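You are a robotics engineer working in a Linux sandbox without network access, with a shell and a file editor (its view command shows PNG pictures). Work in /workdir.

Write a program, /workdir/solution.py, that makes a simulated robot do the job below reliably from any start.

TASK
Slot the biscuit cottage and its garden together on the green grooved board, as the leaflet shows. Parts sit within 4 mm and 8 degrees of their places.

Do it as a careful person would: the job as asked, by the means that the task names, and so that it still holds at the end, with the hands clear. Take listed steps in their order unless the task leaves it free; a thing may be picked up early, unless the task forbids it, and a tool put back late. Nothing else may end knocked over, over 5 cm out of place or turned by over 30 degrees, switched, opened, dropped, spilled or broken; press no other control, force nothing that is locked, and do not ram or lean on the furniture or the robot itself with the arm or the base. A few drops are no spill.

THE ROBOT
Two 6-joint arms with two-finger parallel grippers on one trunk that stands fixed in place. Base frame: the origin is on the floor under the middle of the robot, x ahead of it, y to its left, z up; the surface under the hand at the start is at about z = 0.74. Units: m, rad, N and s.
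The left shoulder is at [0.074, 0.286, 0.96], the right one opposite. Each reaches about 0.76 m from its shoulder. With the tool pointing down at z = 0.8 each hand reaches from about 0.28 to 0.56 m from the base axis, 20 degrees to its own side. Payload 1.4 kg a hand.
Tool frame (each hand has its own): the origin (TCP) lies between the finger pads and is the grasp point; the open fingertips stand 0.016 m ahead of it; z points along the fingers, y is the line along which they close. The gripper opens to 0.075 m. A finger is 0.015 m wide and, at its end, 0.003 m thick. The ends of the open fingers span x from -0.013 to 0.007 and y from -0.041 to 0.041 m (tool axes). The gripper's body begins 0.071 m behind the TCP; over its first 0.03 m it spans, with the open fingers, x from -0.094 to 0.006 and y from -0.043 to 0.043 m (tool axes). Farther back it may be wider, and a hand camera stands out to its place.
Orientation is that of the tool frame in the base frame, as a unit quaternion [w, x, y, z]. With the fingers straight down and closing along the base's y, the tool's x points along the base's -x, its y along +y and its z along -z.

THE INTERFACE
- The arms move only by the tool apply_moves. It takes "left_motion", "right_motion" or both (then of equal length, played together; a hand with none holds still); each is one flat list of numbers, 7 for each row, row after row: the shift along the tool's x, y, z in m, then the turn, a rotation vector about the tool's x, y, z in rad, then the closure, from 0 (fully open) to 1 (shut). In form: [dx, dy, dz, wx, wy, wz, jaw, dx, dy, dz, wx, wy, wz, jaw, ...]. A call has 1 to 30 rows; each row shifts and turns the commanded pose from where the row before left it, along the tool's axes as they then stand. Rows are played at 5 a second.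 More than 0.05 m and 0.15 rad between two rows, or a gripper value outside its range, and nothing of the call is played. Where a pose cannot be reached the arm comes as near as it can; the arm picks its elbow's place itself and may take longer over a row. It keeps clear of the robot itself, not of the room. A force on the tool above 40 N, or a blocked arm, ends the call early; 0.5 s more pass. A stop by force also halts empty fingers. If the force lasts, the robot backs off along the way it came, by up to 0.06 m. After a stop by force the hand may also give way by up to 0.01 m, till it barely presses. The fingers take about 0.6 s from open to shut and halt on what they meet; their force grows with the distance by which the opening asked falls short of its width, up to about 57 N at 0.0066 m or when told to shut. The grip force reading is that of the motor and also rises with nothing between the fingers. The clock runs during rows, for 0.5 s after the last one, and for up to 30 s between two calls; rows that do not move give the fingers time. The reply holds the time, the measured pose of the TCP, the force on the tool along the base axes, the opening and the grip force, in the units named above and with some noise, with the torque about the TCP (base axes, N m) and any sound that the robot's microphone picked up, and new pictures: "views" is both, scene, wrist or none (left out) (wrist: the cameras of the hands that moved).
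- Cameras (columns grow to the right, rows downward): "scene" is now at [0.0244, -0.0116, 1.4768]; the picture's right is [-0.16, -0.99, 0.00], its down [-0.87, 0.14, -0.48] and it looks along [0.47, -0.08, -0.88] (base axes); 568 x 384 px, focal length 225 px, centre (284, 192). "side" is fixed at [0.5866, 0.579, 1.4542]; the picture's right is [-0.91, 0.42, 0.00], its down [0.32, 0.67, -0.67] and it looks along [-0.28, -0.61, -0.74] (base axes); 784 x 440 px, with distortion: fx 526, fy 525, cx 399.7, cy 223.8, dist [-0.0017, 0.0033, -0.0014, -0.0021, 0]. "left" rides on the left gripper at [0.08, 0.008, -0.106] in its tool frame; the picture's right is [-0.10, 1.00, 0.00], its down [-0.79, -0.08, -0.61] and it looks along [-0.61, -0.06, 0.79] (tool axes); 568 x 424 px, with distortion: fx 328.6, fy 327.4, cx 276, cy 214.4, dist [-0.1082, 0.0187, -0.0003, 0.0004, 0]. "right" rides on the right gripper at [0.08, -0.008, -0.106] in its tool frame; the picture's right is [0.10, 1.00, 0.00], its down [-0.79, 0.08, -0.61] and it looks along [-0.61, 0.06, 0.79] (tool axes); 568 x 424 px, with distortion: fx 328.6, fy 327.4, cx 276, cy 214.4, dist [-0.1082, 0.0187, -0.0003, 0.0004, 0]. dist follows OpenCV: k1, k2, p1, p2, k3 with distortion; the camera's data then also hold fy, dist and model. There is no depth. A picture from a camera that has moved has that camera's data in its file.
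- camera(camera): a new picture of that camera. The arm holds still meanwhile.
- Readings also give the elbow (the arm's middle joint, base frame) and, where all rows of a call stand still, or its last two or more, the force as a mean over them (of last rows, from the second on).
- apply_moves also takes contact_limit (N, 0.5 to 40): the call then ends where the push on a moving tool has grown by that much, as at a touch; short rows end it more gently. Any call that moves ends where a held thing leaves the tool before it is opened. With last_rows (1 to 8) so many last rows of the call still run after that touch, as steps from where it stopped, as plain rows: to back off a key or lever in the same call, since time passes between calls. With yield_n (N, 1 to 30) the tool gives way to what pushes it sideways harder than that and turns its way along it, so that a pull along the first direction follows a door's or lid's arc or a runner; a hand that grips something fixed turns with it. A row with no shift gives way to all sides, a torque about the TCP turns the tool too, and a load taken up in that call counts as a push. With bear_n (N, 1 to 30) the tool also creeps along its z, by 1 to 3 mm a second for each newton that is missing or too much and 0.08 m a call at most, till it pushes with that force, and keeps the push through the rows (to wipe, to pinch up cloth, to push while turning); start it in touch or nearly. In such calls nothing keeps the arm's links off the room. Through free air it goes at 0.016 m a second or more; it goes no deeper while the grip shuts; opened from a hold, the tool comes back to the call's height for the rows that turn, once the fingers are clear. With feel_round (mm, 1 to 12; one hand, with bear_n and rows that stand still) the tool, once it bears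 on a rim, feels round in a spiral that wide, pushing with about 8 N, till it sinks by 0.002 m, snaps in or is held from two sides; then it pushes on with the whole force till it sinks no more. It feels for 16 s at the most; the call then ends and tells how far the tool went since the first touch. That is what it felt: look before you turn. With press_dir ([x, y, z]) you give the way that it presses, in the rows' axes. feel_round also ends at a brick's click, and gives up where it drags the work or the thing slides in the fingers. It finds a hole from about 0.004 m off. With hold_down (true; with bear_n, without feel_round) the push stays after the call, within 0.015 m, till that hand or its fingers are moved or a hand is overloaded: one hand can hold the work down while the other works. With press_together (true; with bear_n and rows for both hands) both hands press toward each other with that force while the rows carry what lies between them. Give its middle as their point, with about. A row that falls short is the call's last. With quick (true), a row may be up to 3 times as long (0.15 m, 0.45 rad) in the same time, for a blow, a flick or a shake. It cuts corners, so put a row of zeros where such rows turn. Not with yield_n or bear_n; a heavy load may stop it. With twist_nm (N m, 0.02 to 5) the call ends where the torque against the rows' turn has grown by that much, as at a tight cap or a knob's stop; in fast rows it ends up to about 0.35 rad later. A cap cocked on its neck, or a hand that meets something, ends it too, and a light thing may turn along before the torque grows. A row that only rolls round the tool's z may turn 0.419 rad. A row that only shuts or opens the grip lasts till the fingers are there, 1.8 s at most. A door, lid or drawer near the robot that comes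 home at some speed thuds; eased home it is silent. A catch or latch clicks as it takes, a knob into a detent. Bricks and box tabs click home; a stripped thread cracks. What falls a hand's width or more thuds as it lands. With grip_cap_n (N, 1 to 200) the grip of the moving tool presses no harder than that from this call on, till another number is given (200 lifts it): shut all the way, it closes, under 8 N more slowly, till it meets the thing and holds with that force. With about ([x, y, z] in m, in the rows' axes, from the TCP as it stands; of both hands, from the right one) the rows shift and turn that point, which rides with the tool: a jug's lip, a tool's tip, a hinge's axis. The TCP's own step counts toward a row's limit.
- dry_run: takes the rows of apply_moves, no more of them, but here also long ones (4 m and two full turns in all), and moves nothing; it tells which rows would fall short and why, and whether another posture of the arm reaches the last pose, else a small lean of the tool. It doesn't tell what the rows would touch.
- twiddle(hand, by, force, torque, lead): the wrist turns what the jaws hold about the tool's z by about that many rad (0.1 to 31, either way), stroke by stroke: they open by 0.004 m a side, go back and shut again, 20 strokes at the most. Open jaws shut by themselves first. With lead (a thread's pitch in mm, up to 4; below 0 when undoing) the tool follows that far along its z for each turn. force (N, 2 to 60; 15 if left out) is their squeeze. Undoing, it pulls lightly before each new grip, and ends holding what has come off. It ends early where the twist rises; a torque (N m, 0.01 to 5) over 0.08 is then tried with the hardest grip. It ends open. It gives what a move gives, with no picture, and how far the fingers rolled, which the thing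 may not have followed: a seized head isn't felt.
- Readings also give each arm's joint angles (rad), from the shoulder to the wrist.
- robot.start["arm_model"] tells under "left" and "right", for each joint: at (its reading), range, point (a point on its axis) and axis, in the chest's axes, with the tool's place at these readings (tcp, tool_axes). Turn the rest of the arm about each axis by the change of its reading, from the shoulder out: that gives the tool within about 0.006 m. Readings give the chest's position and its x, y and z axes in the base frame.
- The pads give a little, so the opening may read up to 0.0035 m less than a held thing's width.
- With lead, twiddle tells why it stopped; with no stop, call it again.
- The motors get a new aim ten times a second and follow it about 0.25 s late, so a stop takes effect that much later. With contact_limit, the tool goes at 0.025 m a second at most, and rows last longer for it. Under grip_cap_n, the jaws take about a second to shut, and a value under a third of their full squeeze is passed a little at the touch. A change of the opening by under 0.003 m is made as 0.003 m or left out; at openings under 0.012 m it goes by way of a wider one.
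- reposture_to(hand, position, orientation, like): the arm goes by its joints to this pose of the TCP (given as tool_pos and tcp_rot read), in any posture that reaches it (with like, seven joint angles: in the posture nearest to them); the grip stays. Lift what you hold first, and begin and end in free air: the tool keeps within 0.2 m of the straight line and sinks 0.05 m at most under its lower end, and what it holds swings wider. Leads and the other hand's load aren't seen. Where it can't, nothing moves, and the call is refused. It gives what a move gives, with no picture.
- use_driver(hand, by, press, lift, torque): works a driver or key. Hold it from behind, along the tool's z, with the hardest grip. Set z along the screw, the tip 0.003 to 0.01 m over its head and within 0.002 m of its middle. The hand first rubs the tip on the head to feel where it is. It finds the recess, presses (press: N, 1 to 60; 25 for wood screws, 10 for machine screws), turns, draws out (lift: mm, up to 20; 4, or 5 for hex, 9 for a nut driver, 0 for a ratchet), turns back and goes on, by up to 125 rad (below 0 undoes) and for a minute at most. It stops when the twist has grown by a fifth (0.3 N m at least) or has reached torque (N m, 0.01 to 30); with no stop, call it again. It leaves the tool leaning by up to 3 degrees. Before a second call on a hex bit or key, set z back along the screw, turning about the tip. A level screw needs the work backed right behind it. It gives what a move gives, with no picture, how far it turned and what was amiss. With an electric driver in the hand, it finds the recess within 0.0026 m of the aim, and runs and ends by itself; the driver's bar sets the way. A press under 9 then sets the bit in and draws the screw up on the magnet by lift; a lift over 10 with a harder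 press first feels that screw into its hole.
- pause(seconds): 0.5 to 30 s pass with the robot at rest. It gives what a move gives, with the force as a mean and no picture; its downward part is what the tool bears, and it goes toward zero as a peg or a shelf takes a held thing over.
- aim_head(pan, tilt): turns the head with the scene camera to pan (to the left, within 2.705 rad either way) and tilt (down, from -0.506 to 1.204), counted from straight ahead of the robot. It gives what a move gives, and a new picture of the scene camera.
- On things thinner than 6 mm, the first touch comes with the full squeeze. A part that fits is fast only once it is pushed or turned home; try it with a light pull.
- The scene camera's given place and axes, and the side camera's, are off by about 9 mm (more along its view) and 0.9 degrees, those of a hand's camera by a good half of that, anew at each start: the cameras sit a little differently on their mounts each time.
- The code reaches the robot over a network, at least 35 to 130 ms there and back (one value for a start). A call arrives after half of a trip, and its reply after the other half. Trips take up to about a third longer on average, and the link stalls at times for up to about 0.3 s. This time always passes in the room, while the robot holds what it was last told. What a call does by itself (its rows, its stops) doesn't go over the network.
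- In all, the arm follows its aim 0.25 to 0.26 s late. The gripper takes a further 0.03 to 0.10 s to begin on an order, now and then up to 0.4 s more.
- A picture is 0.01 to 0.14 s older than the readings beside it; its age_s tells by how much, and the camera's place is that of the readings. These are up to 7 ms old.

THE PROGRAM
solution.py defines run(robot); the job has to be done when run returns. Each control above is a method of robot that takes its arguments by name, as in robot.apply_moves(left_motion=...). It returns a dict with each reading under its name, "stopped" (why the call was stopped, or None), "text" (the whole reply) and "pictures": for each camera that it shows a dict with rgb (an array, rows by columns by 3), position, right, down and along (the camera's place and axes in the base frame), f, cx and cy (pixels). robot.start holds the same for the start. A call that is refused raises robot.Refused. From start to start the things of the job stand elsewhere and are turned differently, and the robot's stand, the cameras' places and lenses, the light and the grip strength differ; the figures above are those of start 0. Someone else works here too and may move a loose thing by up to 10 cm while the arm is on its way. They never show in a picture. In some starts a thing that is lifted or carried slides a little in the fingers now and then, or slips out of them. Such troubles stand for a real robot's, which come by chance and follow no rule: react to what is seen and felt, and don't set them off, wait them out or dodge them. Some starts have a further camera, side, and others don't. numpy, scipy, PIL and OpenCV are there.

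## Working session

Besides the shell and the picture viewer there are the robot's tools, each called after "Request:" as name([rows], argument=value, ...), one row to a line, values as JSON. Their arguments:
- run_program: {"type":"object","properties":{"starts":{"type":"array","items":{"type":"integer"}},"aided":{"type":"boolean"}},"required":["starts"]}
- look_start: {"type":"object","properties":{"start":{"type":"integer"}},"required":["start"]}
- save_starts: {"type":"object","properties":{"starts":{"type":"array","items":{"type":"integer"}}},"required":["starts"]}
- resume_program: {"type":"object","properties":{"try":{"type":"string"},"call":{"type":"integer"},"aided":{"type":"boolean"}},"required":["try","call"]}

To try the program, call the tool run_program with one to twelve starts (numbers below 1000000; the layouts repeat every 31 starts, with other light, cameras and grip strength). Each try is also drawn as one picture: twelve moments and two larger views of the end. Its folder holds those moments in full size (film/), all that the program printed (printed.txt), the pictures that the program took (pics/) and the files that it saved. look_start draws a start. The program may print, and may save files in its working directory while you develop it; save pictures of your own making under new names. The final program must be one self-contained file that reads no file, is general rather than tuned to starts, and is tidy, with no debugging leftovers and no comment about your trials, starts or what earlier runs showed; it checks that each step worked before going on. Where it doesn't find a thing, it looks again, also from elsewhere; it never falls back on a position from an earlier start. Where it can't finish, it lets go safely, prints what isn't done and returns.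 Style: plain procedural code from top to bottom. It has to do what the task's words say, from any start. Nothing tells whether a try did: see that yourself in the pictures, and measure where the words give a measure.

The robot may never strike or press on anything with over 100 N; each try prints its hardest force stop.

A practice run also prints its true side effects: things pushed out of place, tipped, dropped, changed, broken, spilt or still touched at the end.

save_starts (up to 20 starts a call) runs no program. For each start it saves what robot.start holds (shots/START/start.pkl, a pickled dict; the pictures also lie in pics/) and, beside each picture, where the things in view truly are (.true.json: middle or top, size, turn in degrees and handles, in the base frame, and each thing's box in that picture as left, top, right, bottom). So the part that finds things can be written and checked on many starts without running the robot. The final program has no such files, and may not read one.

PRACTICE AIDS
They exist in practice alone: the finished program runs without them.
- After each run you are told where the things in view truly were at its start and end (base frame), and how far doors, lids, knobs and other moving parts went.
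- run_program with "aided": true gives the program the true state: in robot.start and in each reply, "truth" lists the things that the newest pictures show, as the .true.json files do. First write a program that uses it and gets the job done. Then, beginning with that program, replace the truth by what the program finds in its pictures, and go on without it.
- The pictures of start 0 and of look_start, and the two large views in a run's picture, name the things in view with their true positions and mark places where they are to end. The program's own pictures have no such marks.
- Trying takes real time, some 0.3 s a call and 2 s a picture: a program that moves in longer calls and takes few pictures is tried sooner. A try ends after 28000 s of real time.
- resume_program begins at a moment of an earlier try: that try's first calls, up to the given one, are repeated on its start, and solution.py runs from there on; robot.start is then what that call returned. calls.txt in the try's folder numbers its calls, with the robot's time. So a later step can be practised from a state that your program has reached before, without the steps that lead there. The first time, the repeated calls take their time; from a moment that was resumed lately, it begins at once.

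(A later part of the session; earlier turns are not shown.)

```bash
cd /workdir; cat src/j_job.py
```

```text
# ---------------------------------------------------------------- taking and setting parts

IN_HAND = spread(1.5, 0.6, 1.5, 0.6, 2, 0.6)
SLIDES = (spread(4, 0.3, 4, 0.5, 6, 0.5), spread(10, 0.5, 10, 2, 18, 2))
SETTLED = spread(0.8, 0.8, 0.8, 1.5, 1, 1)
JOSTLED = on_table(0.7, 0.4)
THIN = 12 * MM


def standoff(world, hand, name, tool, opening):
    """The pose, just clear of the part, from which the fingers slide straight onto it at this tool pose."""
    shoulder, around = shoulder_of(world, hand), surroundings(world, [name])
    part, out = cKDTree(skin_of(bodies_of(world, [name]))), way_out(pose_of(world, name))
    options = [(-np.inf, shift(*out * 0.02) @ tool)]
    for way in (out, unit(out - tool[:3, 2]), -tool[:3, 2]):
        room = 12 * MM
        for far in np.arange(0.02, 0.11, 0.01):
            pose = shift(*way * far) @ tool
            if strain(world, hand, pose) == np.inf:
                break
            joints = joints_for(shoulder, pose)
            room = min(room, arm_gap(around, shoulder, joints, opening))
            clear = min(part.query(skin_of(arm_bodies(shoulder, joints, 0)[:2]))[0].min(), 18 * MM)
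            options.append((room + clear - far / 20, pose))
    return max(options, key=lambda option: option[0])[1]


def squeeze(world, hand, grip, kind):
    """Shuts the fingers gently: to a capped force or, on a biscuit's faces, where a cap is overshot, to set openings."""
    if grip["width"] > THIN:
        set_opening(world, hand, 0)
        for _ in range(4):
            width = world["reading"][hand + "_grip_width"]
            play(world, hand, [world["aim"][hand]], grip_cap_n=4 if kind == "gumdrop" else 10)
            if width - world["reading"][hand + "_grip_width"] < MM:
                break
        return
    for short in (1.0, 1.4, 1.8, 2.2, 2.6):
        for opening in (THIN + 2 * MM, grip["width"] - short * MM):
            set_opening(world, hand, opening)
            play(world, hand, [world["aim"][hand]] * 3, grip_cap_n=200)
        if world["reading"][hand + "_gripper_force"] > 3.5:
            break


def holding(world, hand, grip):
    width, force = (world["reading"][hand + key] for key in ("_grip_width", "_gripper_force"))
    return -5 * MM < width - grip["width"] < 4 * MM and (force > 1.5 or grip["width"] > THIN)


def still_there(world, hand, name):
    """Looks at a thing once more before this hand goes down to it, if need be with the other hand too."""
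    return (fits(track(world, look(world, hand), name, NUDGED))
            or watch(world, other(hand), showing(world, name))
            and fits(track(world, look(world, other(hand)), name, NUDGED)))


def take(world, plan):
    """Looks for the part once more, grips it and lifts it out of its seat; True if the hand then holds it."""
    hand, grip, name = plan["hand"], plan["grip"], plan["pick"]["name"]
    kind, group = world["things"][name]["kind"], world["things"][name]["parent"] or name
    opening, tool = opening_for(grip, 8 * MM), plan["pick"]["likeness"] @ grip["tool"]
    planned = pose_of(world, name) @ tool
    away = standoff(world, hand, name, planned, opening) @ inv(planned)
    if not travel(world, hand, joints_for(shoulder_of(world, hand), away @ planned), opening):
        return False
    if not still_there(world, hand, group):
        seek(world, group)
        return False
    goal = pose_of(world, name) @ tool
    if np.linalg.norm(to_six(inv(planned) @ goal) * (1, 1, 1, 0.1, 0.1, 0.1)) > 12 * MM:
        return False
    arrived = (reach(world, hand, away @ goal, np.array([3, 1.2, 6]) * MM)
               and reach(world, hand, shift(*away[:3, 3] * 0.35) @ goal, np.array([3, 1.2, 4]) * MM, 2)
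               and reach(world, hand, goal, np.array([2, 1, 1.5]) * MM, 3))
    if arrived:
        squeeze(world, hand, grip, kind)
    if not (arrived and holding(world, hand, grip)):
        set_opening(world, hand, opening)
        relax(world, hand)
        reach(world, hand, away @ goal, 6 * MM)
        if not inspect(world, name):
            seek(world, name)
        return False
    out = way_out(pose_of(world, name))
    off = to_six(inv(goal) @ pose_of(world, hand)) * (1, 0, 1, 0, 1, 0)
    world["things"][name].update(parent=hand, local=inv(grip["tool"] @ from_six(off)))
    reset_unknowns(world, name, own_axes(world, name, IN_HAND))
    if group != name:
        loosen(world, group, JOSTLED)
    reach(world, hand, shift(*out * (plan["pick"]["entry"] + HOVER + 4 * MM)) @ pose_of(world, hand), 4 * MM)
    return True


def offset_from(world, name, target, way):
    """How high the part is above the target pose, and the most that a point near its foot is aside of it."""
    skin = SKINS[world["things"][name]["kind"]]
    points = skin[skin[:, 2] < 30 * MM][::7]
    off = carry(pose_of(world, name), points) - carry(target, points)
    return (off @ way).mean(), np.linalg.norm(off - np.outer(off @ way, way), axis=1).max()


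def line_up(world, hand, name, target, way, entry):
    """Brings the held part to rest just above its seat; True if it is then in line with it."""
    goal = target @ inv(world["things"][name]["local"])
    for _ in range(8):
        height, aside = offset_from(world, name, target, way)
        if aside < 0.9 * MM and height < entry + 8 * MM:
            break
        if not glide(world, hand, shift(*way * np.clip(height - MM, entry + 4 * MM, entry + 7 * MM)) @ goal):
            return False
    return offset_from(world, name, target, way)[1] < 2.5 * MM


def lower(world, hand, name, target, way):
    """Feeds the held part in step by step, swaying it under a light push where it catches; True once it is down."""
    goal = target @ inv(world["things"][name]["local"])
    roof = world["things"][name]["kind"] == "roof"
    height, sways = offset_from(world, name, target, way)[0], 0
    while height > 1.2 * MM:
        step = min((5 if roof else 8) * MM, height + 2 * MM)
        if not glide(world, hand, shift(*way * (height - step)) @ goal, 4 * MM):
            return False
        before, (height, aside) = height, offset_from(world, name, target, way)
        push = -way @ pose_of(world, hand)[:3, :3] @ lead_of(world, hand)[:3]
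        if before - height < step / 2 and push > 6 * MM * slackness(world, hand):
            if height < 3 * MM:
                break
            if sways == 2 or aside > 5 * MM:
                return False
            sways += 1
            sway(world, hand, target[:3, 0] * (3.5 + sways) * MM, np.cross(way, target[:3, 0]) * (0 if roof else 4) * MM)
            height = offset_from(world, name, target, way)[0]
    return True


def look_at_held(world, cameras, name, group, slacks):
    """Measures the held part against what it goes into; tells whether the cameras saw the one, and the other."""
    part_seen = group_seen = False
    for camera in cameras:
        view = look(world, camera)
        group_seen |= fits(track(world, view, group, NUDGED))
        part_seen |= fits(track(world, view, name, () if part_seen else slacks))
    return part_seen, group_seen


def misfit(world, name, place):
    """How far a part is from this place on what it stands on: its middle in mm, and its turn in degrees."""
    kind, off = world["things"][name]["kind"], inv(place) @ world["things"][name]["local"]
    middle = (SKINS[kind].min(0) + SKINS[kind].max(0)) / 2
    turned = min(np.linalg.norm(to_six(off @ likeness)[3:]) for likeness in likenesses(kind))
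    return np.linalg.norm(carry(off, middle) - middle) / MM, (np.arccos(min(off[2, 2], 1)) if kind == "gumdrop" else turned) / DEG


def in_place(world, name, place):
    away, turned = misfit(world, name, place)
    return away < 3.5 and turned < 7


def has_stayed(world, name, seat, camera):
    """Checks that a part sits where it was let go; it takes views from three sides to tell that it does not."""
    kind, local = world["things"][name]["kind"], seat["local"] @ seat["likeness"]
    for needed in (GOOD_SHARE, 0.6, 0.6):
        put(world, name, kind, seat["parent"], local, SETTLED if seat["parent"] else own_axes(world, name, on_table(3, 2)))
        share = confirm(world, look(world, camera), name)
        if (share or 0) >= needed and (seat["parent"] is None or in_place(world, name, local)):
            return True
        unlike = pose_of(world, camera + " camera")[:3, 3]
        camera = next((hand for hand in (other(camera), camera)
                       if watch(world, hand, [name], (0.2, 0.3), (25, 75), unlike)), camera)
    return fits(share) or inspect(world, name) or seek(world, name)


def let_go(world, hand, grip, name, seat, camera):
    """Opens the fingers, draws them clear and looks at the part."""
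    opening = opening_for(grip, 4 * MM)
    set_opening(world, hand, opening)
    play(world, hand, [], grip_cap_n=200)
    put(world, name, world["things"][name]["kind"], seat["parent"], seat["local"] @ seat["likeness"], SETTLED)
    if seat["parent"]:
        loosen(world, seat["parent"], JOSTLED)
    reach(world, hand, standoff(world, hand, name, pose_of(world, hand), opening), 6 * MM, 2)
    has_stayed(world, name, seat, camera)


def set_in(world, hand, grip, name, seat):
    """Carries the held part to a seat, feeds it in and, once it is seen to be down, lets go; False if it does not get so far."""
    group, local = seat["parent"], seat["local"] @ seat["tilt"] @ seat["likeness"]
    way = way_out(pose_of(world, group) @ seat["local"])
    goal = pose_of(world, group) @ local @ inv(world["things"][name]["local"])
    hover = shift(*way * (seat["entry"] + HOVER + 3 * MM)) @ goal
    if not travel(world, hand, joints_for(shoulder_of(world, hand), hover)):
        return False
    if group is None and holding(world, hand, grip):
        reach(world, hand, goal, 2 * MM, 2)
        let_go(world, hand, grip, name, seat, hand)
        return True
    cameras, misses = [hand], 0
    for _ in range(3):
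        if not holding(world, hand, grip):
            return False
        unlike = pose_of(world, cameras[0] + " camera")[:3, 3]
        cameras = [other(hand)] * watch(world, other(hand), [name], unlike=unlike) + [hand]
        part_seen, group_seen = look_at_held(world, cameras, name, group, SLIDES)
        misses += not group_seen
        if misses == 2:
            seek(world, group)
            return False
        if not (part_seen and group_seen):
            continue
        target = pose_of(world, group) @ local
        down = line_up(world, hand, name, target, way, seat["entry"]) and lower(world, hand, name, target, way)
        relax(world, hand)
        loosen(world, group, JOSTLED)
        if down and holding(world, hand, grip):
            if not look_at_held(world, cameras[:1], name, group, ())[0]:
                look_at_held(world, cameras, name, group, SLIDES)
            height, aside = offset_from(world, name, pose_of(world, group) @ local, way)
            if height < 4.5 * MM and aside < 4 * MM:
                let_go(world, hand, grip, name, seat, cameras[0])
                return True
        rise = seat["entry"] + HOVER + 3 * MM - offset_from(world, name, target, way)[0]
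        reach(world, hand, shift(*way * rise) @ pose_of(world, hand), 4 * MM, 2)
    return False


def deliver(world, plan):
    """Sets the held part in one of its seats or, failing that, back where it came from; True if it got there."""
    hand, name = plan["hand"], plan["pick"]["name"]
    kind, back = world["things"][name]["kind"], [dict(plan["pick"], name=None)]
    for seats in [plan["targets"]] * 3 + [back] * 2:
        if not holding(world, hand, plan["grip"]):
            break
        grip = dict(plan["grip"], tool=inv(world["things"][name]["local"]))
        seat = best_station({None: surroundings(world, [name])}, shoulder_of(world, hand),
                            stations(world, hand, grip, kind, seats), opening_for(grip, 4 * MM), np.inf)
        if seat and set_in(world, hand, grip, name, seat):
            return seats is not back
    if not holding(world, hand, plan["grip"]):
        set_opening(world, hand, opening_for(plan["grip"], 4 * MM))
        relax(world, hand)
        seek(world, name)
    return False


# ---------------------------------------------------------------- sliding things into reach

NEAREST_ROOF, NEAREST_BOARD_EDGE, LONGEST_DRAW = 0.25, 0.235, 0.042
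FINGER_SKIN = skin_of([{"pose": np.eye(4), "solids": FINGERS[-1] + FINGERS[1]}])


def rake_options(name, axis):
    """Where in a thing's frame the fingertips can slide it along this axis: in a roof's two holes, or behind
    a rail of the board. Each option is a tool pose, the fingers' opening and a cost."""
    for lean in np.arange(-30, 31, 15) * DEG:
        for heading in (0, 90, 180, 270):
            tool = turn(*np.cross(UP, axis) * lean) @ turn(z=heading * DEG) @ DOWN
            tips = carry(tool, FINGER_SKIN)
            tips = tips[tips[:, 2] < tips[:, 2].min() + (9 if name == "board" else 1) * MM]
            front = np.r_[tips[tips @ axis > (tips @ axis).max() - 2 * MM].mean(0)[:2], tips[:, 2].min()]
            if name == "board":
                for rail in SHAPES["board"][1:1 + len(BOARD_GROOVES)]:
                    low, high = np.sort(carry(rail["frame"], rail["box"]), 0)
                    inset = 7 * MM * (1 - np.abs(axis)) * (1, 1, 0)
                    point = np.clip(-axis, low + inset, high - inset) + 2.5 * MM * UP - 6 * MM * axis
                    yield shift(*point - front) @ tool, 2 * MM, lean ** 2 + abs(np.cross(point, axis)[2]) / 0.02
            elif abs(tool[0, 1]) > 0.99:
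                yield shift(*3 * MM * UP - front) @ tool, 66 * MM, lean ** 2


def rake(world, name, toward, distance):
    """Slides a thing along the table with the fingertips, on whichever of its axes points most nearly this way."""
    pose, options = pose_of(world, name), []
    axis = max((sign * axis for sign in (-1, 1) for axis in np.eye(3)[:2]), key=lambda axis: pose[:3, :3] @ axis @ toward)
    with_it, without_it = surroundings(world, []), surroundings(world, [name, *children(world, name)])
    arounds = with_it, with_it if name == "board" else without_it, without_it
    for tool, opening, cost in rake_options(name, axis):
        for hand in HANDS:
            poses = [pose @ step @ tool for step in (shift(z=0.03), np.eye(4), shift(*axis * distance))]
            options.append((cost + max(strain(world, hand, each) for each in poses), hand, tool, opening, poses))
    for cost, hand, tool, opening, poses in sorted(options, key=lambda option: option[0]):
        shoulder = shoulder_of(world, hand)
        if (cost < np.inf and all(arm_gap(around, shoulder, joints_for(shoulder, each), opening) > least * MM
                                  for around, each, least in zip(arounds, poses, (8, 1.5, 5)))
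                and travel(world, hand, joints_for(shoulder, poses[0]), opening)):
            break
    else:
        return False
    if not still_there(world, hand, name):
        return seek(world, name)
    pose, moved = pose_of(world, name), 0.0
    way, slack = pose[:3, :3] @ axis, 6 * MM if name == "board" else 3 * MM
    if reach(world, hand, pose @ shift(z=0.014) @ tool, 1.5 * MM) and reach(world, hand, pose @ tool, 1.2 * MM, 2):
        for _ in range(2):
            play(world, hand, [shift(*way * (distance - moved)) @ world["aim"][hand]], 4 * MM)
            moved = (pose_of(world, hand) - pose @ tool)[:3, 3] @ way - slack
    relax(world, hand)
    lay_down(world, name, shift(*way * moved) @ pose)
    reach(world, hand, shift(*0.03 * UP - 3 * MM * way) @ pose_of(world, hand), 5 * MM, 2)
    return still_there(world, hand, name) or seek(world, name)


def ease_reach(world, names):
    """Slides a roof that lies too near the robot outward, or else, once, draws the board a little closer."""
    for name in names:
        x = pose_of(world, name)[0, 3]
        if world["things"][name]["kind"] == "roof" and x < NEAREST_ROOF + 0.02:
            return rake(world, name, (1, 0, 0), NEAREST_ROOF + 0.04 - x)
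    distance = min(skin_of(bodies_of(world, ["board"]))[:, 0].min() - NEAREST_BOARD_EDGE, LONGEST_DRAW)
    if world["drawn in"] or distance < 0.015:
        return False
    world["drawn in"] = True
    return rake(world, "board", (-1, 0, 0), distance)
```

```bash
cd /workdir; cat src/i_look.py
```

```text
# ---------------------------------------------------------------- looking for things

NUDGED = (on_table(3, 2), on_table(10, 7))
UNSETTLED = (spread(3, 3, 5, 5, 5, 4),)
CELL = 3 * MM
NOWHERE = shift(0.4, 0, 0)
HEAD_SQUARES = [(0.42, -0.32), (0.42, 0), (0.42, 0.32), (0.66, -0.32)], 0.24


def look(world, camera):
    """A new view from this camera."""
    view = make_view(world["robot"].camera(camera=camera)["pictures"][camera])
    view["camera"] = camera + " camera"
    if view["camera"] not in world["things"]:
        put(world, view["camera"], None, None, view["pose"], HEAD_ERROR)
    view["pose"] = pose_of(world, view["camera"])
    return view


def painted(view, bodies, points):
    """The colour, as its difference from the mat's, that the bodies show toward each of these points."""
    eye = view["pose"][:3, 3]
    paint = cast(bodies, eye, unit(points.reshape(-1, 3) - eye))[1].reshape(points.shape[:2])
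    return tones(RGB)[paint, 1:] - tones(RGB[PAINT["mat"]])[1:], paint


def level_grid(middle, half, z):
    line = np.arange(-round(half / CELL), round(half / CELL) + 1) * CELL
    return np.stack(np.meshgrid(middle[0] + line, middle[1] + line, [z], indexing="ij"), -1)[:, :, 0]


def unexplained(world, view, names, grid):
    """The picture's colours on this grid, blank wherever things other than those named account for them."""
    expected, paint = painted(view, occluders(world, view["camera"], names), grid)
    pixels = project(view, grid.reshape(-1, 3)).reshape(*grid.shape[:2], 2)
    seen = sample(view["tones"], pixels)[..., 1:]
    shown = in_picture(view, pixels, 1) & (paint != PAINT["finger"])
    whites = view["tones"][(view["tones"][..., 0] > np.median(view["tones"][..., 0]))
                           & (np.abs(view["tones"][..., 1:]).max(-1) < 0.2)]
    seen = seen - (np.median(whites[:, 1:], axis=0) if len(whites) else 0)
    for number in np.unique(paint):
        colour = (tones(RGB[number]) - tones(RGB[PAINT["mat"]]))[1:]
        share = np.clip(seen @ colour / (colour @ colour + 1e-6), 0, 1.3)
        alike = np.linalg.norm(seen - share[..., None] * colour, axis=-1) < 0.06 + 0.18 * np.linalg.norm(colour)
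        shown &= ~(alike & (cv2.dilate((paint == number).astype(np.uint8), np.ones((5, 5))) > 0))
    return (seen * shown[..., None]).astype(np.float32)


def sightings(world, view, name, rest, middle, half):
    """The likeliest poses of a thing that lies as rest does, near middle; best first, each with its score."""
    names = [name, *children(world, name)]
    bodies = [dict(body, pose=inv(pose_of(world, name)) @ body["pose"]) for body in bodies_of(world, names)]
    skin = carry(rest, skin_of(bodies[name in RACK_GROOVES:]))
    radius, level = np.linalg.norm(skin[:, :2], axis=1).max() + 0.01, TABLE_Z + skin[:, 2].mean()
    patch = level_grid(middle, radius, level)
    seen = unexplained(world, view, names, level_grid(middle, half + radius, level))
    kind = world["things"][name]["kind"]
    found = []
    for heading in np.arange(0, {"gumdrop": 1, "roof": 180}.get(kind, 360), 6 if radius > 0.09 else 10) * DEG:
        pose = shift(*middle[:2], TABLE_Z) @ turn(z=heading) @ rest
        colours, _ = painted(view, [dict(body, pose=pose @ body["pose"]) for body in bodies], patch)
        colours = cv2.GaussianBlur(colours, (0, 0), 0.8)
        mask = cv2.dilate((np.abs(colours).max(-1) > 0.1).astype(np.float32), np.ones((7, 7)))
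        score = 2 * cv2.matchTemplate(seen, colours, cv2.TM_CCORR) / (
            cv2.matchTemplate((seen ** 2).sum(-1), mask, cv2.TM_CCORR) + (colours ** 2).sum() + 1e-6)
        for cell in np.argwhere((score == cv2.dilate(score, np.ones((9, 9)))) & (score > 0.3)):
            found.append((score[tuple(cell)], shift(*(cell - (np.array(score.shape) - 1) / 2) * CELL) @ pose))
    return sorted(found, key=lambda sighting: -sighting[0])


def greenness(world, view, xs, ys):
    """How green the table's plane looks on this grid; masked where it is hidden."""
    grid = np.stack(np.meshgrid(xs, ys, [TABLE_Z], indexing="ij"), -1)[:, :, 0]
    pixels = project(view, grid.reshape(-1, 3)).reshape(*grid.shape[:2], 2)
    hidden = painted(view, occluders(world, view["camera"], []), grid)[1] != PAINT["mat"]
    hidden = cv2.dilate(hidden.astype(np.uint8), np.ones((3, 21))) | ~in_picture(view, pixels, 1)
    return np.ma.array(-sample(view["tones"], pixels)[..., 1], mask=hidden)


def measure_room(world, view):
    """Finds the wall, where the green table ends on the right, and how far to the right the leaflet stands behind the kit."""
    view["pose"], ys = pose_of(world, view["camera"]), np.arange(-0.64, 0.1, MM)
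    green = greenness(world, view, np.arange(0.3, 0.7, 0.01), ys)
    rise = np.median([np.convolve(row, np.hanning(15), "same") for row in np.diff(green).filled(0)], axis=0)
    edge = rise[:np.searchsorted(ys, -0.38)].argmax()
    grey, mint = np.ma.median(green[:, edge - 15:edge - 8]), np.ma.median(green[:, edge + 8:edge + 15])
    mark_room(world)
    behind = greenness(world, view, world["corners"][1, 0] + np.arange(0.08, 0.15, 0.01), ys)
    white = np.convolve((np.abs(behind - grey) < (mint - grey) / 2).filled(False).mean(0), np.ones(16) / 16, "same")
    world["wall"], world["leaflet"] = ys[edge], ys[edge + 20 + (white[edge + 20:] > 0.4).argmax()] - 0.01
    mark_room(world)


def distinct(found, count):
    """The first few of these sightings that differ in place or heading."""
    kept = []
    for score, pose in sorted(found, key=lambda sighting: -sighting[0]):
        if all(np.linalg.norm(pose[:3, 3] - k[:3, 3]) > 0.02 or pose[:3, 0] @ k[:3, 0] < 0.8 for _, k in kept):
            kept.append((score, pose))
    return kept[:count]


def viewpoints(world, hand, point, distances, elevations, count=600):
    """Random reachable joint angles at which the hand's camera has this point in the clear part of its picture."""
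    random, mount = world["random"], world["things"][hand + " camera"]["local"]
    bearing = np.arctan2(*(point - SHOULDER[hand][:3, 3])[1::-1])
    for _ in range(count):
        sight = turn(z=bearing + random.uniform(-1.9, 1.9)) @ turn(y=np.pi / 2 + random.uniform(*elevations) * DEG)
        camera = (shift(*point) @ sight @ shift(z=-random.uniform(*distances)) @ turn(z=random.uniform(-np.pi, np.pi))
                  @ turn(x=-random.uniform(6, 20) * DEG))
        if strain(world, hand, camera @ inv(mount)) < 0.3:
            yield joints_for(shoulder_of(world, hand), camera @ inv(mount)), camera


def watch(world, hand, names, distances=(0.2, 0.36), elevations=(20, 60), unlike=None):
    """Moves this hand to where its camera sees the most of these things, and otherwise than from the point unlike."""
    if children(world, hand):
        return False
    movers = bodies_of(world, names)
    around = surroundings(world, [], arm_now(world, other(hand)))
    others = bodies_of(world, all_but(world, names)) + arm_now(world, other(hand))
    shoulder, middle, choices = shoulder_of(world, hand), skin_of(movers).mean(0), []
    for joints, camera in viewpoints(world, hand, middle, distances, elevations, 3000):
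        if arm_gap(around, shoulder, joints, FULL_OPENING) > 20 * MM:
            edges = visible_edges(dict(world["lens"][hand], pose=camera), movers,
                                  others + arm_bodies(shoulder, joints, FULL_OPENING)[:3])
            sight = unit(middle - camera[:3, 3])
            score = edges["weight"].sum() / np.sqrt(np.linalg.norm(middle - camera[:3, 3])) if edges else 0
            if world["things"][names[0]]["kind"] in (*HALF_OUTLINES, "roof"):
                score *= 0.3 + abs(sight @ (movers[0]["pose"] @ movers[0]["solids"][0]["frame"])[:3, 2])
            if unlike is not None:
                score *= 0.2 + np.linalg.norm(np.cross(sight, unit(middle - unlike)))
            choices.append((score, joints))
        if len(choices) == 20:
            break
    choices.sort(key=lambda choice: -choice[0])
    return any(score > 0 and travel(world, hand, joints, FULL_OPENING) for score, joints in choices[:10])


def fits(share):
    return share is not None and share >= GOOD_SHARE


def missing(world, name):
    return pose_of(world, name)[2, 3] < TABLE_Z / 2


def nearest_first(point):
    return HANDS if point[1] > -0.02 else HANDS[::-1]


def confirm(world, view, name):
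    """Tracks what a thing stands on and then the thing itself; the share of its edges that match."""
    parent = world["things"][name]["parent"]
    if parent:
        track(world, view, parent, NUDGED)
    return track(world, view, name, UNSETTLED if parent else NUDGED)


def inspect(world, name):
    """Takes a close look at a thing, if need be with each hand; True if it is there."""
    return any(watch(world, hand, showing(world, name), (0.2, 0.28), (35, 80))
               and fits(confirm(world, look(world, hand), name))
               for hand in nearest_first(pose_of(world, name)[:3, 3]))


def lay_down(world, name, pose):
    """Notes a thing as lying free on the table at about this pose."""
    world["things"][name].update(parent=None, local=pose)
    reset_unknowns(world, name, own_axes(world, name, on_table(5, 4)))


def resting_pose(kind):
    return shift(z=4 * MM) @ UPRIGHT @ shift(z=-SKINS[kind][:, 2].mean()) if kind in HALF_OUTLINES else np.eye(4)


def table_sightings(world, view, name, middles, half):
    """The two likeliest poses of a thing in these squares; the leaflet and the other things on the table are no parts."""
    rest = resting_pose(world["things"][name]["kind"])
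    found = [sighting for middle in middles for sighting in sightings(world, view, name, rest, middle, half)]
    return distinct([(score, pose) for score, pose in found if name in PLATES or is_free(world, pose[:3, 3])], 2)


def outlooks(world, near):
    """Views of the table, each with the middles and half width of the squares that it shows.

    The head's comes first, then the hands', beginning near this point."""
    for hand in HANDS:
        park(world, hand)
    yield look(world, "scene"), *HEAD_SQUARES
    spots = [np.array((x, y, TABLE_Z)) for x in (0.3, 0.5, 0.7) for y in (-0.42, -0.2, 0.02, 0.24)]
    spots = sorted((point for point in spots if is_free(world, point)), key=lambda point: np.linalg.norm(point - near))
    for point in [np.r_[near[:2], TABLE_Z]] * 2 + spots:
        for hand in nearest_first(point):
            around = surroundings(world, [], arm_now(world, other(hand)))
            clear = (joints for joints, _ in viewpoints(world, hand, point, (0.3, 0.38), (55, 90))
                     if arm_gap(around, shoulder_of(world, hand), joints, FULL_OPENING) == FAR)
            joints = None if children(world, hand) else next(clear, None)
            if joints is not None and travel(world, hand, joints, FULL_OPENING):
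                yield look(world, hand), [point], 0.14
                break


def seek(world, name):
    """Searches the table for a thing that is not where it was; True once a close look has confirmed it."""
    near = pose_of(world, name)[:3, 3]
    lay_down(world, name, NOWHERE)
    for view, middles, half in outlooks(world, near):
        for _, pose in table_sightings(world, view, name, middles, half):
            lay_down(world, name, pose)
            track(world, view, name)
            if inspect(world, name):
                mark_room(world)
                return True
            lay_down(world, name, NOWHERE)
    return False


def calibrate(world, hand):
    """Learns the arm's errors from views of the board in widely differing postures; True if enough of them fit."""
    around = surroundings(world, [], arm_now(world, other(hand)))
    choices = [joints for joints, _ in viewpoints(world, hand, pose_of(world, "board")[:3, 3], (0.22, 0.3), (45, 90))
               if arm_gap(around, shoulder_of(world, hand), joints, FULL_OPENING) > 0.035]
    postures, learned = [], 0
    while choices and len(postures) < 5:
        postures.append(max(choices, key=lambda joints: min(np.linalg.norm(joints - p) for p in postures or [PARK[hand]])))
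    for joints in sorted(postures, key=lambda joints: joints[5]):
        if travel(world, hand, joints, FULL_OPENING):
            if not (fits(track(world, look(world, hand), "board")) or seek(world, "board")):
                return False
            learned += 1
    return learned >= 3


def survey(world):
    """Finds the kit from the head, and with the board learns how the arms and their cameras truly stand."""
    put(world, "board", "board", None, NOWHERE, on_table(5, 4))
    for rack in RACK_GROOVES:
        put_rack(world, rack, NOWHERE, on_table(5, 4))
    for kind in ("roof", "gumdrop"):
        for number in (1, 2):
            put(world, f"{kind} {number}", kind, None, NOWHERE, on_table(5, 4))
    mark_room(world)
    for hand in HANDS:
        park(world, hand)
    world["robot"].aim_head(pan=0.0, tilt=1.05)
    view = look(world, "scene")
    for name in children(world, None):
        for _, pose in table_sightings(world, view, name, *HEAD_SQUARES)[:1]:
            lay_down(world, name, pose)
            track(world, view, name)
        if name == PLATES[-1]:
            measure_room(world, view)
    if missing(world, "board") and not seek(world, "board"):
        return False
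    if not all(calibrate(world, hand) and park(world, hand) for hand in HANDS):
        return False
    measure_room(world, view)
    found = all(inspect(world, name) or seek(world, name) for name in children(world, None)[1:])
    mark_room(world)
    return found
```

```bash
cd /workdir; cat src/e_vision.py src/f_world.py
```

```text
# ---------------------------------------------------------------- fitting shapes to pictures

LOG_AXES = np.array([[1 / 3, 1, 0.5], [1 / 3, -1, 0.5], [1 / 3, 0, -1]])


def tones(rgb):
    """Log brightness and two log colour ratios; a colour cast only adds to them."""
    return np.log(np.asarray(rgb, np.float32) + 8) @ LOG_AXES.astype(np.float32)


def camera_pose(picture):
    pose = shift(*picture["position"])
    pose[:3, :3] = Rotation.from_matrix(np.c_[picture["right"], picture["down"], picture["along"]]).as_matrix()
    return pose


def make_view(picture):
    rgb = cv2.GaussianBlur(picture["rgb"].astype(np.float32), (0, 0), 0.6)
    return {"pose": camera_pose(picture), "rgb": rgb, "tones": tones(rgb),
            "focal": np.array([picture["f"], picture.get("fy", picture["f"])]),
            "centre": np.array([picture["cx"], picture["cy"]]) - 0.5,
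            "dist": np.array(picture.get("dist", np.zeros(5)), float)}


def project(view, points):
    """Pixels of these points; those behind the camera or far aside land outside the picture."""
    local = carry(inv(view["pose"]), points)
    x, y = np.clip(local[:, :2] / np.maximum(local[:, 2:], 1e-6), -2, 2).T
    k1, k2, p1, p2, k3 = view["dist"]
    r2 = x * x + y * y
    gain = 1 + r2 * (k1 + r2 * (k2 + r2 * k3))
    bent = np.c_[x * gain + 2 * p1 * x * y + p2 * (r2 + 2 * x * x),
                 y * gain + 2 * p2 * x * y + p1 * (r2 + 2 * y * y)]
    return np.where(local[:, 2:] > 0.01, bent * view["focal"] + view["centre"], -1e4)


def rays_through(view, pixels):
    flat = (np.asarray(pixels, float) - view["centre"]) / view["focal"]
    flat = cv2.undistortPoints(flat.reshape(-1, 1, 2), np.eye(3), view["dist"])[:, 0]
    return unit(np.c_[flat, np.ones(len(flat))]) @ view["pose"][:3, :3].T


def in_picture(view, pixels, border):
    size = view["rgb"].shape[1::-1]
    return ((pixels > border) & (pixels < np.array(size) - 1 - border)).all(-1)


def sample(image, pixels):
    pixels = pixels.astype(np.float32)
    return cv2.remap(image, pixels[..., 0], pixels[..., 1], cv2.INTER_LINEAR, borderMode=cv2.BORDER_REPLICATE)


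def visible_edges(view, movers, others, coarse=False):
    """Points on the movers' edges that the camera can see, with the change of tone across each."""
    solids = [(body["pose"], solid) for body in movers for solid in body["solids"]]
    points = np.concatenate([carry(pose, solid["points"]) for pose, solid in solids])
    tangents, normals = (np.concatenate([solid[key] @ pose[:3, :3].T for pose, solid in solids])
                         for key in ("tangents", "normals"))
    eye, bodies = view["pose"][:3, 3], movers + others
    sight = unit(points - eye)
    tangents = tangents + np.cross(normals, sight)
    index = np.flatnonzero(in_picture(view, project(view, points), 3) & (np.abs((normals * sight).sum(1)) < 0.11))
    reach = np.linalg.norm(points[index] - eye, axis=1)
    index = index[cast(bodies, eye, sight[index])[0] > reach - 0.3 * MM]
    if len(index) == 0:
        return None
    points, tangents = points[index], tangents[index]
    pixels = project(view, points)
    run = project(view, points + tangents * MM) - pixels
    across = unit(run)[:, ::-1] * (1, -1)
    _, paint, normal, _ = cast(bodies, eye, rays_through(view, np.r_[pixels - 1.3 * across, pixels + 1.3 * across]))
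    shade = 0.62 + 0.38 * normal[:, 2:]
    before, after = np.split(tones(RGB[paint] * np.maximum(shade, 0.45)), 2)
    step = after - before
    slant = np.linalg.norm(np.cross(tangents, sight[index]), axis=1)
    contrast = np.linalg.norm(step[:, 1:], axis=1) - 0.08 if coarse else np.linalg.norm(step, axis=1)
    keep = (contrast > 0.12) & (slant > 0.12)
    if keep.sum() < 6:
        return None
    blur = np.hypot(1, 0.4 * MM * view["focal"][0] / np.linalg.norm(points - eye, axis=1))
    return {"points": points[keep], "across": across[keep], "step": step[keep], "blur": blur[keep],
            "weight": np.clip(np.linalg.norm(run[keep], axis=1) / 1.5, 0.15, 1)}


def edge_response(view, edges, pixels, coarse):
    """How well the picture shows each edge (first axis) at these pixels: about 1 for a clean match.

    A coarse search goes mostly by colour, which shadows and parallel creases do not imitate."""
    scale = np.array([0.15 if coarse else 0.67, 1, 1], np.float32)
    across = edges["across"][:, None] * (2.0 if coarse else 1.3)
    seen = (sample(view["tones"], pixels + across) - sample(view["tones"], pixels - across)) * scale
    step = edges["step"] * scale
    match = (seen * step[:, None]).sum(2) / np.maximum((step * step).sum(1), 0.03)[:, None]
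    alike = (unit(seen) * unit(step)[:, None]).sum(2)
    return np.maximum(match, 0) * np.maximum(alike, 0) ** (4 if coarse else 2)


def best_slide(view, edges, span):
    """The shift in the picture (pixels) under which most edges match."""
    edges = {key: value[::len(value) // 500 + 1] for key, value in edges.items()}
    line = np.arange(-span, span + 0.1, 1.5)
    slides = np.stack(np.meshgrid(line, line), -1).reshape(-1, 2)
    match = np.minimum(edge_response(view, edges, project(view, edges["points"])[:, None] + slides, True), 0.6)
    score = (edges["weight"] @ match).reshape(len(line), -1)
    score = cv2.GaussianBlur(score, (0, 0), 0.8).ravel() * (1 - 0.15 * (slides ** 2).sum(1) / span ** 2)
    return slides[score.argmax()]


def find_edges(view, edges, pixels, span):
    """The pixel of each edge in the picture, sought across it, and how clearly it shows."""
    offsets = np.arange(-span - 0.5, span + 0.6, 0.5)
    across = edges["across"][:, None]
    line = pixels[:, None] + offsets[:, None] * across
    match = edge_response(view, edges, line, span > 5) * in_picture(view, line, 2)
    peak = (match >= np.roll(match, 1, 1)) & (match >= np.roll(match, -1, 1))
    peak[:, [0, -1]] = False
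    merit = peak * np.sqrt(np.minimum(match, 1.0)) * np.exp(-0.5 * (offsets / span) ** 2)
    rows, best = np.arange(len(line)), merit.argmax(1)
    clear = np.clip((match[rows, best] * peak[rows, best] - 0.12) / 0.35, 0, 1)
    near = np.arange(-1.5, 1.6, 0.25)
    line = line[rows, best][:, None] + near[:, None] * across
    slope = sample(view["rgb"], line + 0.6 * across) - sample(view["rgb"], line - 0.6 * across)
    slope = np.maximum((slope * unit(slope[:, 4:9].sum(1))[:, None]).sum(2), 0)
    top = np.maximum(slope - 0.7 * slope.max(1, keepdims=True), 0) + 1e-9
    return (line * top[..., None]).sum(1) / top.sum(1)[:, None], clear


def pixel_rates(view, points, across, frame):
    """How far each edge point moves across its edge (pixels) as its body moves in this frame."""
    pixels = project(view, points)
    pull = np.stack([((project(view, points + d) - pixels) * across).sum(1) for d in np.eye(3) * 1e-5], 1) / 1e-5
    return np.c_[pull, np.cross(points - frame[:3, 3], pull)] @ np.kron(np.eye(2), frame[:3, :3])


def fit(view, movers, others, frame, prior):
    """The small motion, in frame, that brings the movers onto the picture.

    prior is the covariance of that motion. Returns it with the covariance that is left, the share
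    of the edges that then match and their number; None where the movers are out of sight."""
    edges = visible_edges(view, movers, others)
    if edges is None:
        return None
    rates = pixel_rates(view, edges["points"], edges["across"], frame)
    doubt = 3 * np.sqrt(np.percentile(((rates @ prior) * rates).sum(1), 80))
    spans = [span for span in (30, 20, 12, 8, 4) if span < 1.5 * doubt] + [3, 2.5]
    stiffness, six = np.linalg.inv(prior), np.zeros(6)
    for span in [None] * int(doubt > 10) + spans:
        motion = frame @ from_six(six) @ inv(frame)
        moved = [dict(body, pose=motion @ body["pose"]) for body in movers]
        edges = visible_edges(view, moved, others, span is None or span > 5) or visible_edges(view, moved, others)
        if edges is None:
            return None
        pixels = project(view, edges["points"])
        if span is None:
            found, clear, width = pixels + best_slide(view, edges, min(doubt, 48)), np.full(len(pixels), 0.1), 50
        else:
            (found, clear), width = find_edges(view, edges, pixels, span), np.maximum(span / 2, edges["blur"])
        home = carry(inv(motion), edges["points"])
        for _ in range(4):
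            points = carry(frame @ from_six(six) @ inv(frame), home)
            miss = ((found - project(view, points)) * edges["across"]).sum(1)
            rates = pixel_rates(view, points, edges["across"], frame @ from_six(six))
            weight = edges["weight"] * clear / (edges["blur"] * (1 + (miss / width) ** 2)) ** 2
            normal = rates.T @ (rates * weight[:, None]) + stiffness
            six = six + np.linalg.solve(normal, rates.T @ (weight * miss) - stiffness @ six)
    share = edges["weight"] @ ((np.abs(miss) < 1.05 * edges["blur"]) * (clear > 0.2)) / edges["weight"].sum()
    return {"six": six, "cov": np.linalg.inv(normal), "share": share, "count": edges["weight"].sum()}


# ---------------------------------------------------------------- what is where (a Kalman filter)
# Each thing (shoulders and cameras too) has a pose in its parent's frame and six unknowns: the error
# of that pose. Each arm has twelve more: the lasting errors of its joint readings, and their play.

def spread(x, y, z, roll, pitch, yaw):
    """A covariance from uncertainties in mm and degrees."""
    return np.diag(np.square([x * MM, y * MM, z * MM, roll * DEG, pitch * DEG, yaw * DEG]))


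def on_table(shift_mm, turn_deg):
    return spread(shift_mm, shift_mm, 0.01, 0.01, 0.01, turn_deg)


JOINT_ERROR, JOINT_PLAY, TOOL_ERROR = 0.045, 0.0025, 4 * MM
SHOULDER_ERROR = spread(15, 15, 15, 1e-4, 1e-4, 1e-4)
MOUNT_ERROR = spread(3, 4, 6, 0.35, 0.35, 0.35)
HEAD_ERROR = spread(8, 8, 10, 0.7, 0.7, 0.7)
FIT_ERROR = spread(0.15, 0.15, 0.15, 0.07, 0.07, 0.07)
EDGE_ON_ERROR = spread(3, 0, 3, 0, 3, 0)
SIZE_ERROR = 0.003
GROOVE_PLAY = spread(0.8, 0.4, 0.15, 0.5, 0.15, 0.4)
GOOD_SHARE, CLEARLY_BETTER = 0.45, 1.28
ENOUGH = (0.7, 0.5, 0.0)


def reset_unknowns(world, name, cov):
    if name not in world["slots"]:
        world["slots"][name] = slice(len(world["cov"]), len(world["cov"]) + 6)
        world["cov"] = np.pad(world["cov"], (0, 6))
    slot = world["slots"][name]
    world["cov"][slot, :] = world["cov"][:, slot] = 0
    world["cov"][slot, slot] = cov


def put(world, name, kind, parent, local, cov):
    world["things"][name] = {"kind": kind, "parent": parent, "local": local}
    reset_unknowns(world, name, cov)


def loosen(world, name, cov):
    slot = world["slots"][name]
    world["cov"][slot, slot] += cov


def read_pose(reading, hand):
    w, x, y, z = reading[hand + "_tcp_rot"]
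    pose = shift(*reading[hand + "_tool_pos"])
    pose[:3, :3] = Rotation.from_quat([x, y, z, w]).as_matrix()
    return pose


def joint_bias(world, hand):
    return world["bias"][hand + " error"] + world["bias"][hand + " play"]


def shoulder_of(world, hand):
    return world["things"][hand + " shoulder"]["local"]


def true_joints(world, hand):
    return world["joints"][hand] + joint_bias(world, hand)


def take_reading(world, reading):
    """Notes where the arms are; a joint that has moved has taken up its play anew."""
    world["reading"] = reading
    for hand in HANDS:
        joints = joints_for(SHOULDER[hand], read_pose(reading, hand))
        kept = np.exp(-np.abs(joints - world["joints"].get(hand, joints)) / 0.02)
        world["joints"][hand] = joints
        slot = world["slots"][hand + " play"]
        world["bias"][hand + " play"] *= kept
        world["cov"][slot, :] *= kept[:, None]
        world["cov"][:, slot] *= kept
        world["cov"][slot, slot] += np.diag((1 - kept ** 2) * JOINT_PLAY ** 2)


def new_world(robot):
    """The arms as they read at the start: their joints may be well off, but the tools lie near where they read."""
    world = {"robot": robot, "things": {}, "slots": {}, "cov": np.zeros((0, 0)), "bias": {}, "joints": {},
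             "aim": {}, "jaw": {}, "lens": {}, "random": np.random.default_rng(0), "failed": [], "drawn in": False,
             "corners": np.array([(0.45, -0.33, TABLE_Z), (0.45, 0.2, TABLE_Z)]), "wall": -1.0, "leaflet": -1.0}
    for hand in HANDS:
        for name, sigma in ((hand + " error", JOINT_ERROR), (hand + " play", JOINT_PLAY)):
            world["bias"][name] = np.zeros(6)
            reset_unknowns(world, name, np.eye(6) * sigma ** 2)
        put(world, hand + " shoulder", None, None, SHOULDER[hand], SHOULDER_ERROR)
        world["aim"][hand], world["jaw"][hand] = read_pose(robot.start, hand), 0.0
        picture = robot.start["pictures"].get(hand) or robot.camera(camera=hand)["pictures"][hand]
        world["lens"][hand] = make_view(picture)
        put(world, hand + " camera", None, hand, inv(world["aim"][hand]) @ camera_pose(picture), MOUNT_ERROR)
    take_reading(world, robot.start)
    for hand in HANDS:
        rates = rates_of(world, hand, pose_of(world, hand))[:3]
        both = world["cov"] @ rates.T
        world["cov"] -= both @ np.linalg.solve(rates @ both + np.eye(3) * TOOL_ERROR ** 2, both.T)
    return world


def pose_of(world, name):
    if name is None:
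        return np.eye(4)
    if name in HANDS:
        return links_at(shoulder_of(world, name), true_joints(world, name))[-1]
    thing = world["things"][name]
    return pose_of(world, thing["parent"]) @ thing["local"]


def rates_of(world, name, frame):
    """How a thing moves, in this frame, with each of the filter's unknowns."""
    rates = np.zeros((6, len(world["cov"])))
    while name in world["things"]:
        rates[:, world["slots"][name]] = adjoint(inv(frame) @ pose_of(world, name))
        name = world["things"][name]["parent"]
    if name in HANDS:
        links = links_at(shoulder_of(world, name), true_joints(world, name))
        rates[:, world["slots"][name + " shoulder"]] = adjoint(inv(frame) @ shoulder_of(world, name))
        screws = np.transpose([adjoint(inv(frame) @ link)[:, 3 + axis] for link, axis in zip(links, JOINT_AXES)])
        rates[:, world["slots"][name + " error"]] = rates[:, world["slots"][name + " play"]] = screws
    return rates


def children(world, parent):
    return [name for name, thing in world["things"].items() if thing["parent"] == parent and thing["kind"]]


def bodies_of(world, names):
    return [{"pose": pose_of(world, name), "solids": SHAPES[world["things"][name]["kind"]]} for name in names]


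def all_but(world, names):
    return [name for name, thing in world["things"].items() if thing["kind"] and name not in names]


def arm_now(world, hand):
    return arm_bodies(shoulder_of(world, hand), true_joints(world, hand), world["reading"][hand + "_grip_width"] + MM)


def occluders(world, camera, names):
    """Everything but these things that may stand in the camera's way."""
    bodies = bodies_of(world, all_but(world, names))
    for hand in HANDS:
        bodies += arm_now(world, hand)[:3 if camera == hand + " camera" else None]
    return bodies


def own_axes(world, name, cov):
    """A covariance in a thing's own axes, from one given at the tool that holds it, or else in the room's axes."""
    parent, pose = world["things"][name]["parent"], pose_of(world, name)
    turned = adjoint(inv(pose) @ (pose_of(world, parent) if parent in HANDS else shift(*pose[:3, 3])))
    return turned @ cov @ turned.T


def showing(world, name):
    """What a thing is known by: itself and what stands on it, but a white rack on the white mat by its parts alone."""
    return [name] * (name not in RACK_GROOVES) + children(world, name) or [name]


def track(world, view, name, slacks=()):
    """Matches a thing to the picture and, if it fits, learns from that.

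    Each slack is a way in which the thing may have been displaced; one is taken only if it fits far
    better, and none for a biscuit seen edge on. Returns the share of edges that match, or None where
    the thing is out of sight."""
    view["pose"], frame, group = pose_of(world, view["camera"]), pose_of(world, name), showing(world, name)
    movers, others = bodies_of(world, group), occluders(world, view["camera"], group)
    rates = rates_of(world, name, frame) - rates_of(world, view["camera"], frame)
    sight = carry(inv(frame), view["pose"][:3, 3])
    known = rates @ world["cov"] @ rates.T + FIT_ERROR
    known[:3, :3] += np.outer(sight, sight) * SIZE_ERROR ** 2
    if world["things"][name]["kind"] in HALF_OUTLINES and abs(unit(sight)[1]) < 0.3:
        known, slacks = known + EDGE_ON_ERROR, ()
    best = None
    for slack, enough in zip([np.zeros((6, 6))] + [own_axes(world, name, slack) for slack in slacks], ENOUGH):
        result = fit(view, movers, others, frame, known + slack)
        if result and (best is None or result["share"] > CLEARLY_BETTER * best["share"]):
            best = dict(result, slack=slack)
        if best and best["share"] > enough:
            break
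    if best is None or best["count"] < 12:
        return None
    if best["share"] >= GOOD_SHARE:
        loosen(world, name, best["slack"])
        prior = known + best["slack"]
        gain = world["cov"] @ rates.T @ np.linalg.inv(prior)
        world["cov"] -= gain @ (prior - best["cov"]) @ gain.T
        change = gain @ best["six"]
        for key, slot in world["slots"].items():
            if key in world["bias"]:
                world["bias"][key] += change[slot]
            elif key in world["things"]:
                world["things"][key]["local"] = world["things"][key]["local"] @ from_six(change[slot])
    return best["share"]


def put_rack(world, rack, pose, cov):
    put(world, rack, rack, None, pose, cov)
    for number, (kind, x, y, heading) in enumerate(RACK_GROOVES[rack]):
        put(world, f"{kind} {number + 1}", kind, rack, spot(x, y, RACK_TOP, heading), GROOVE_PLAY)
```

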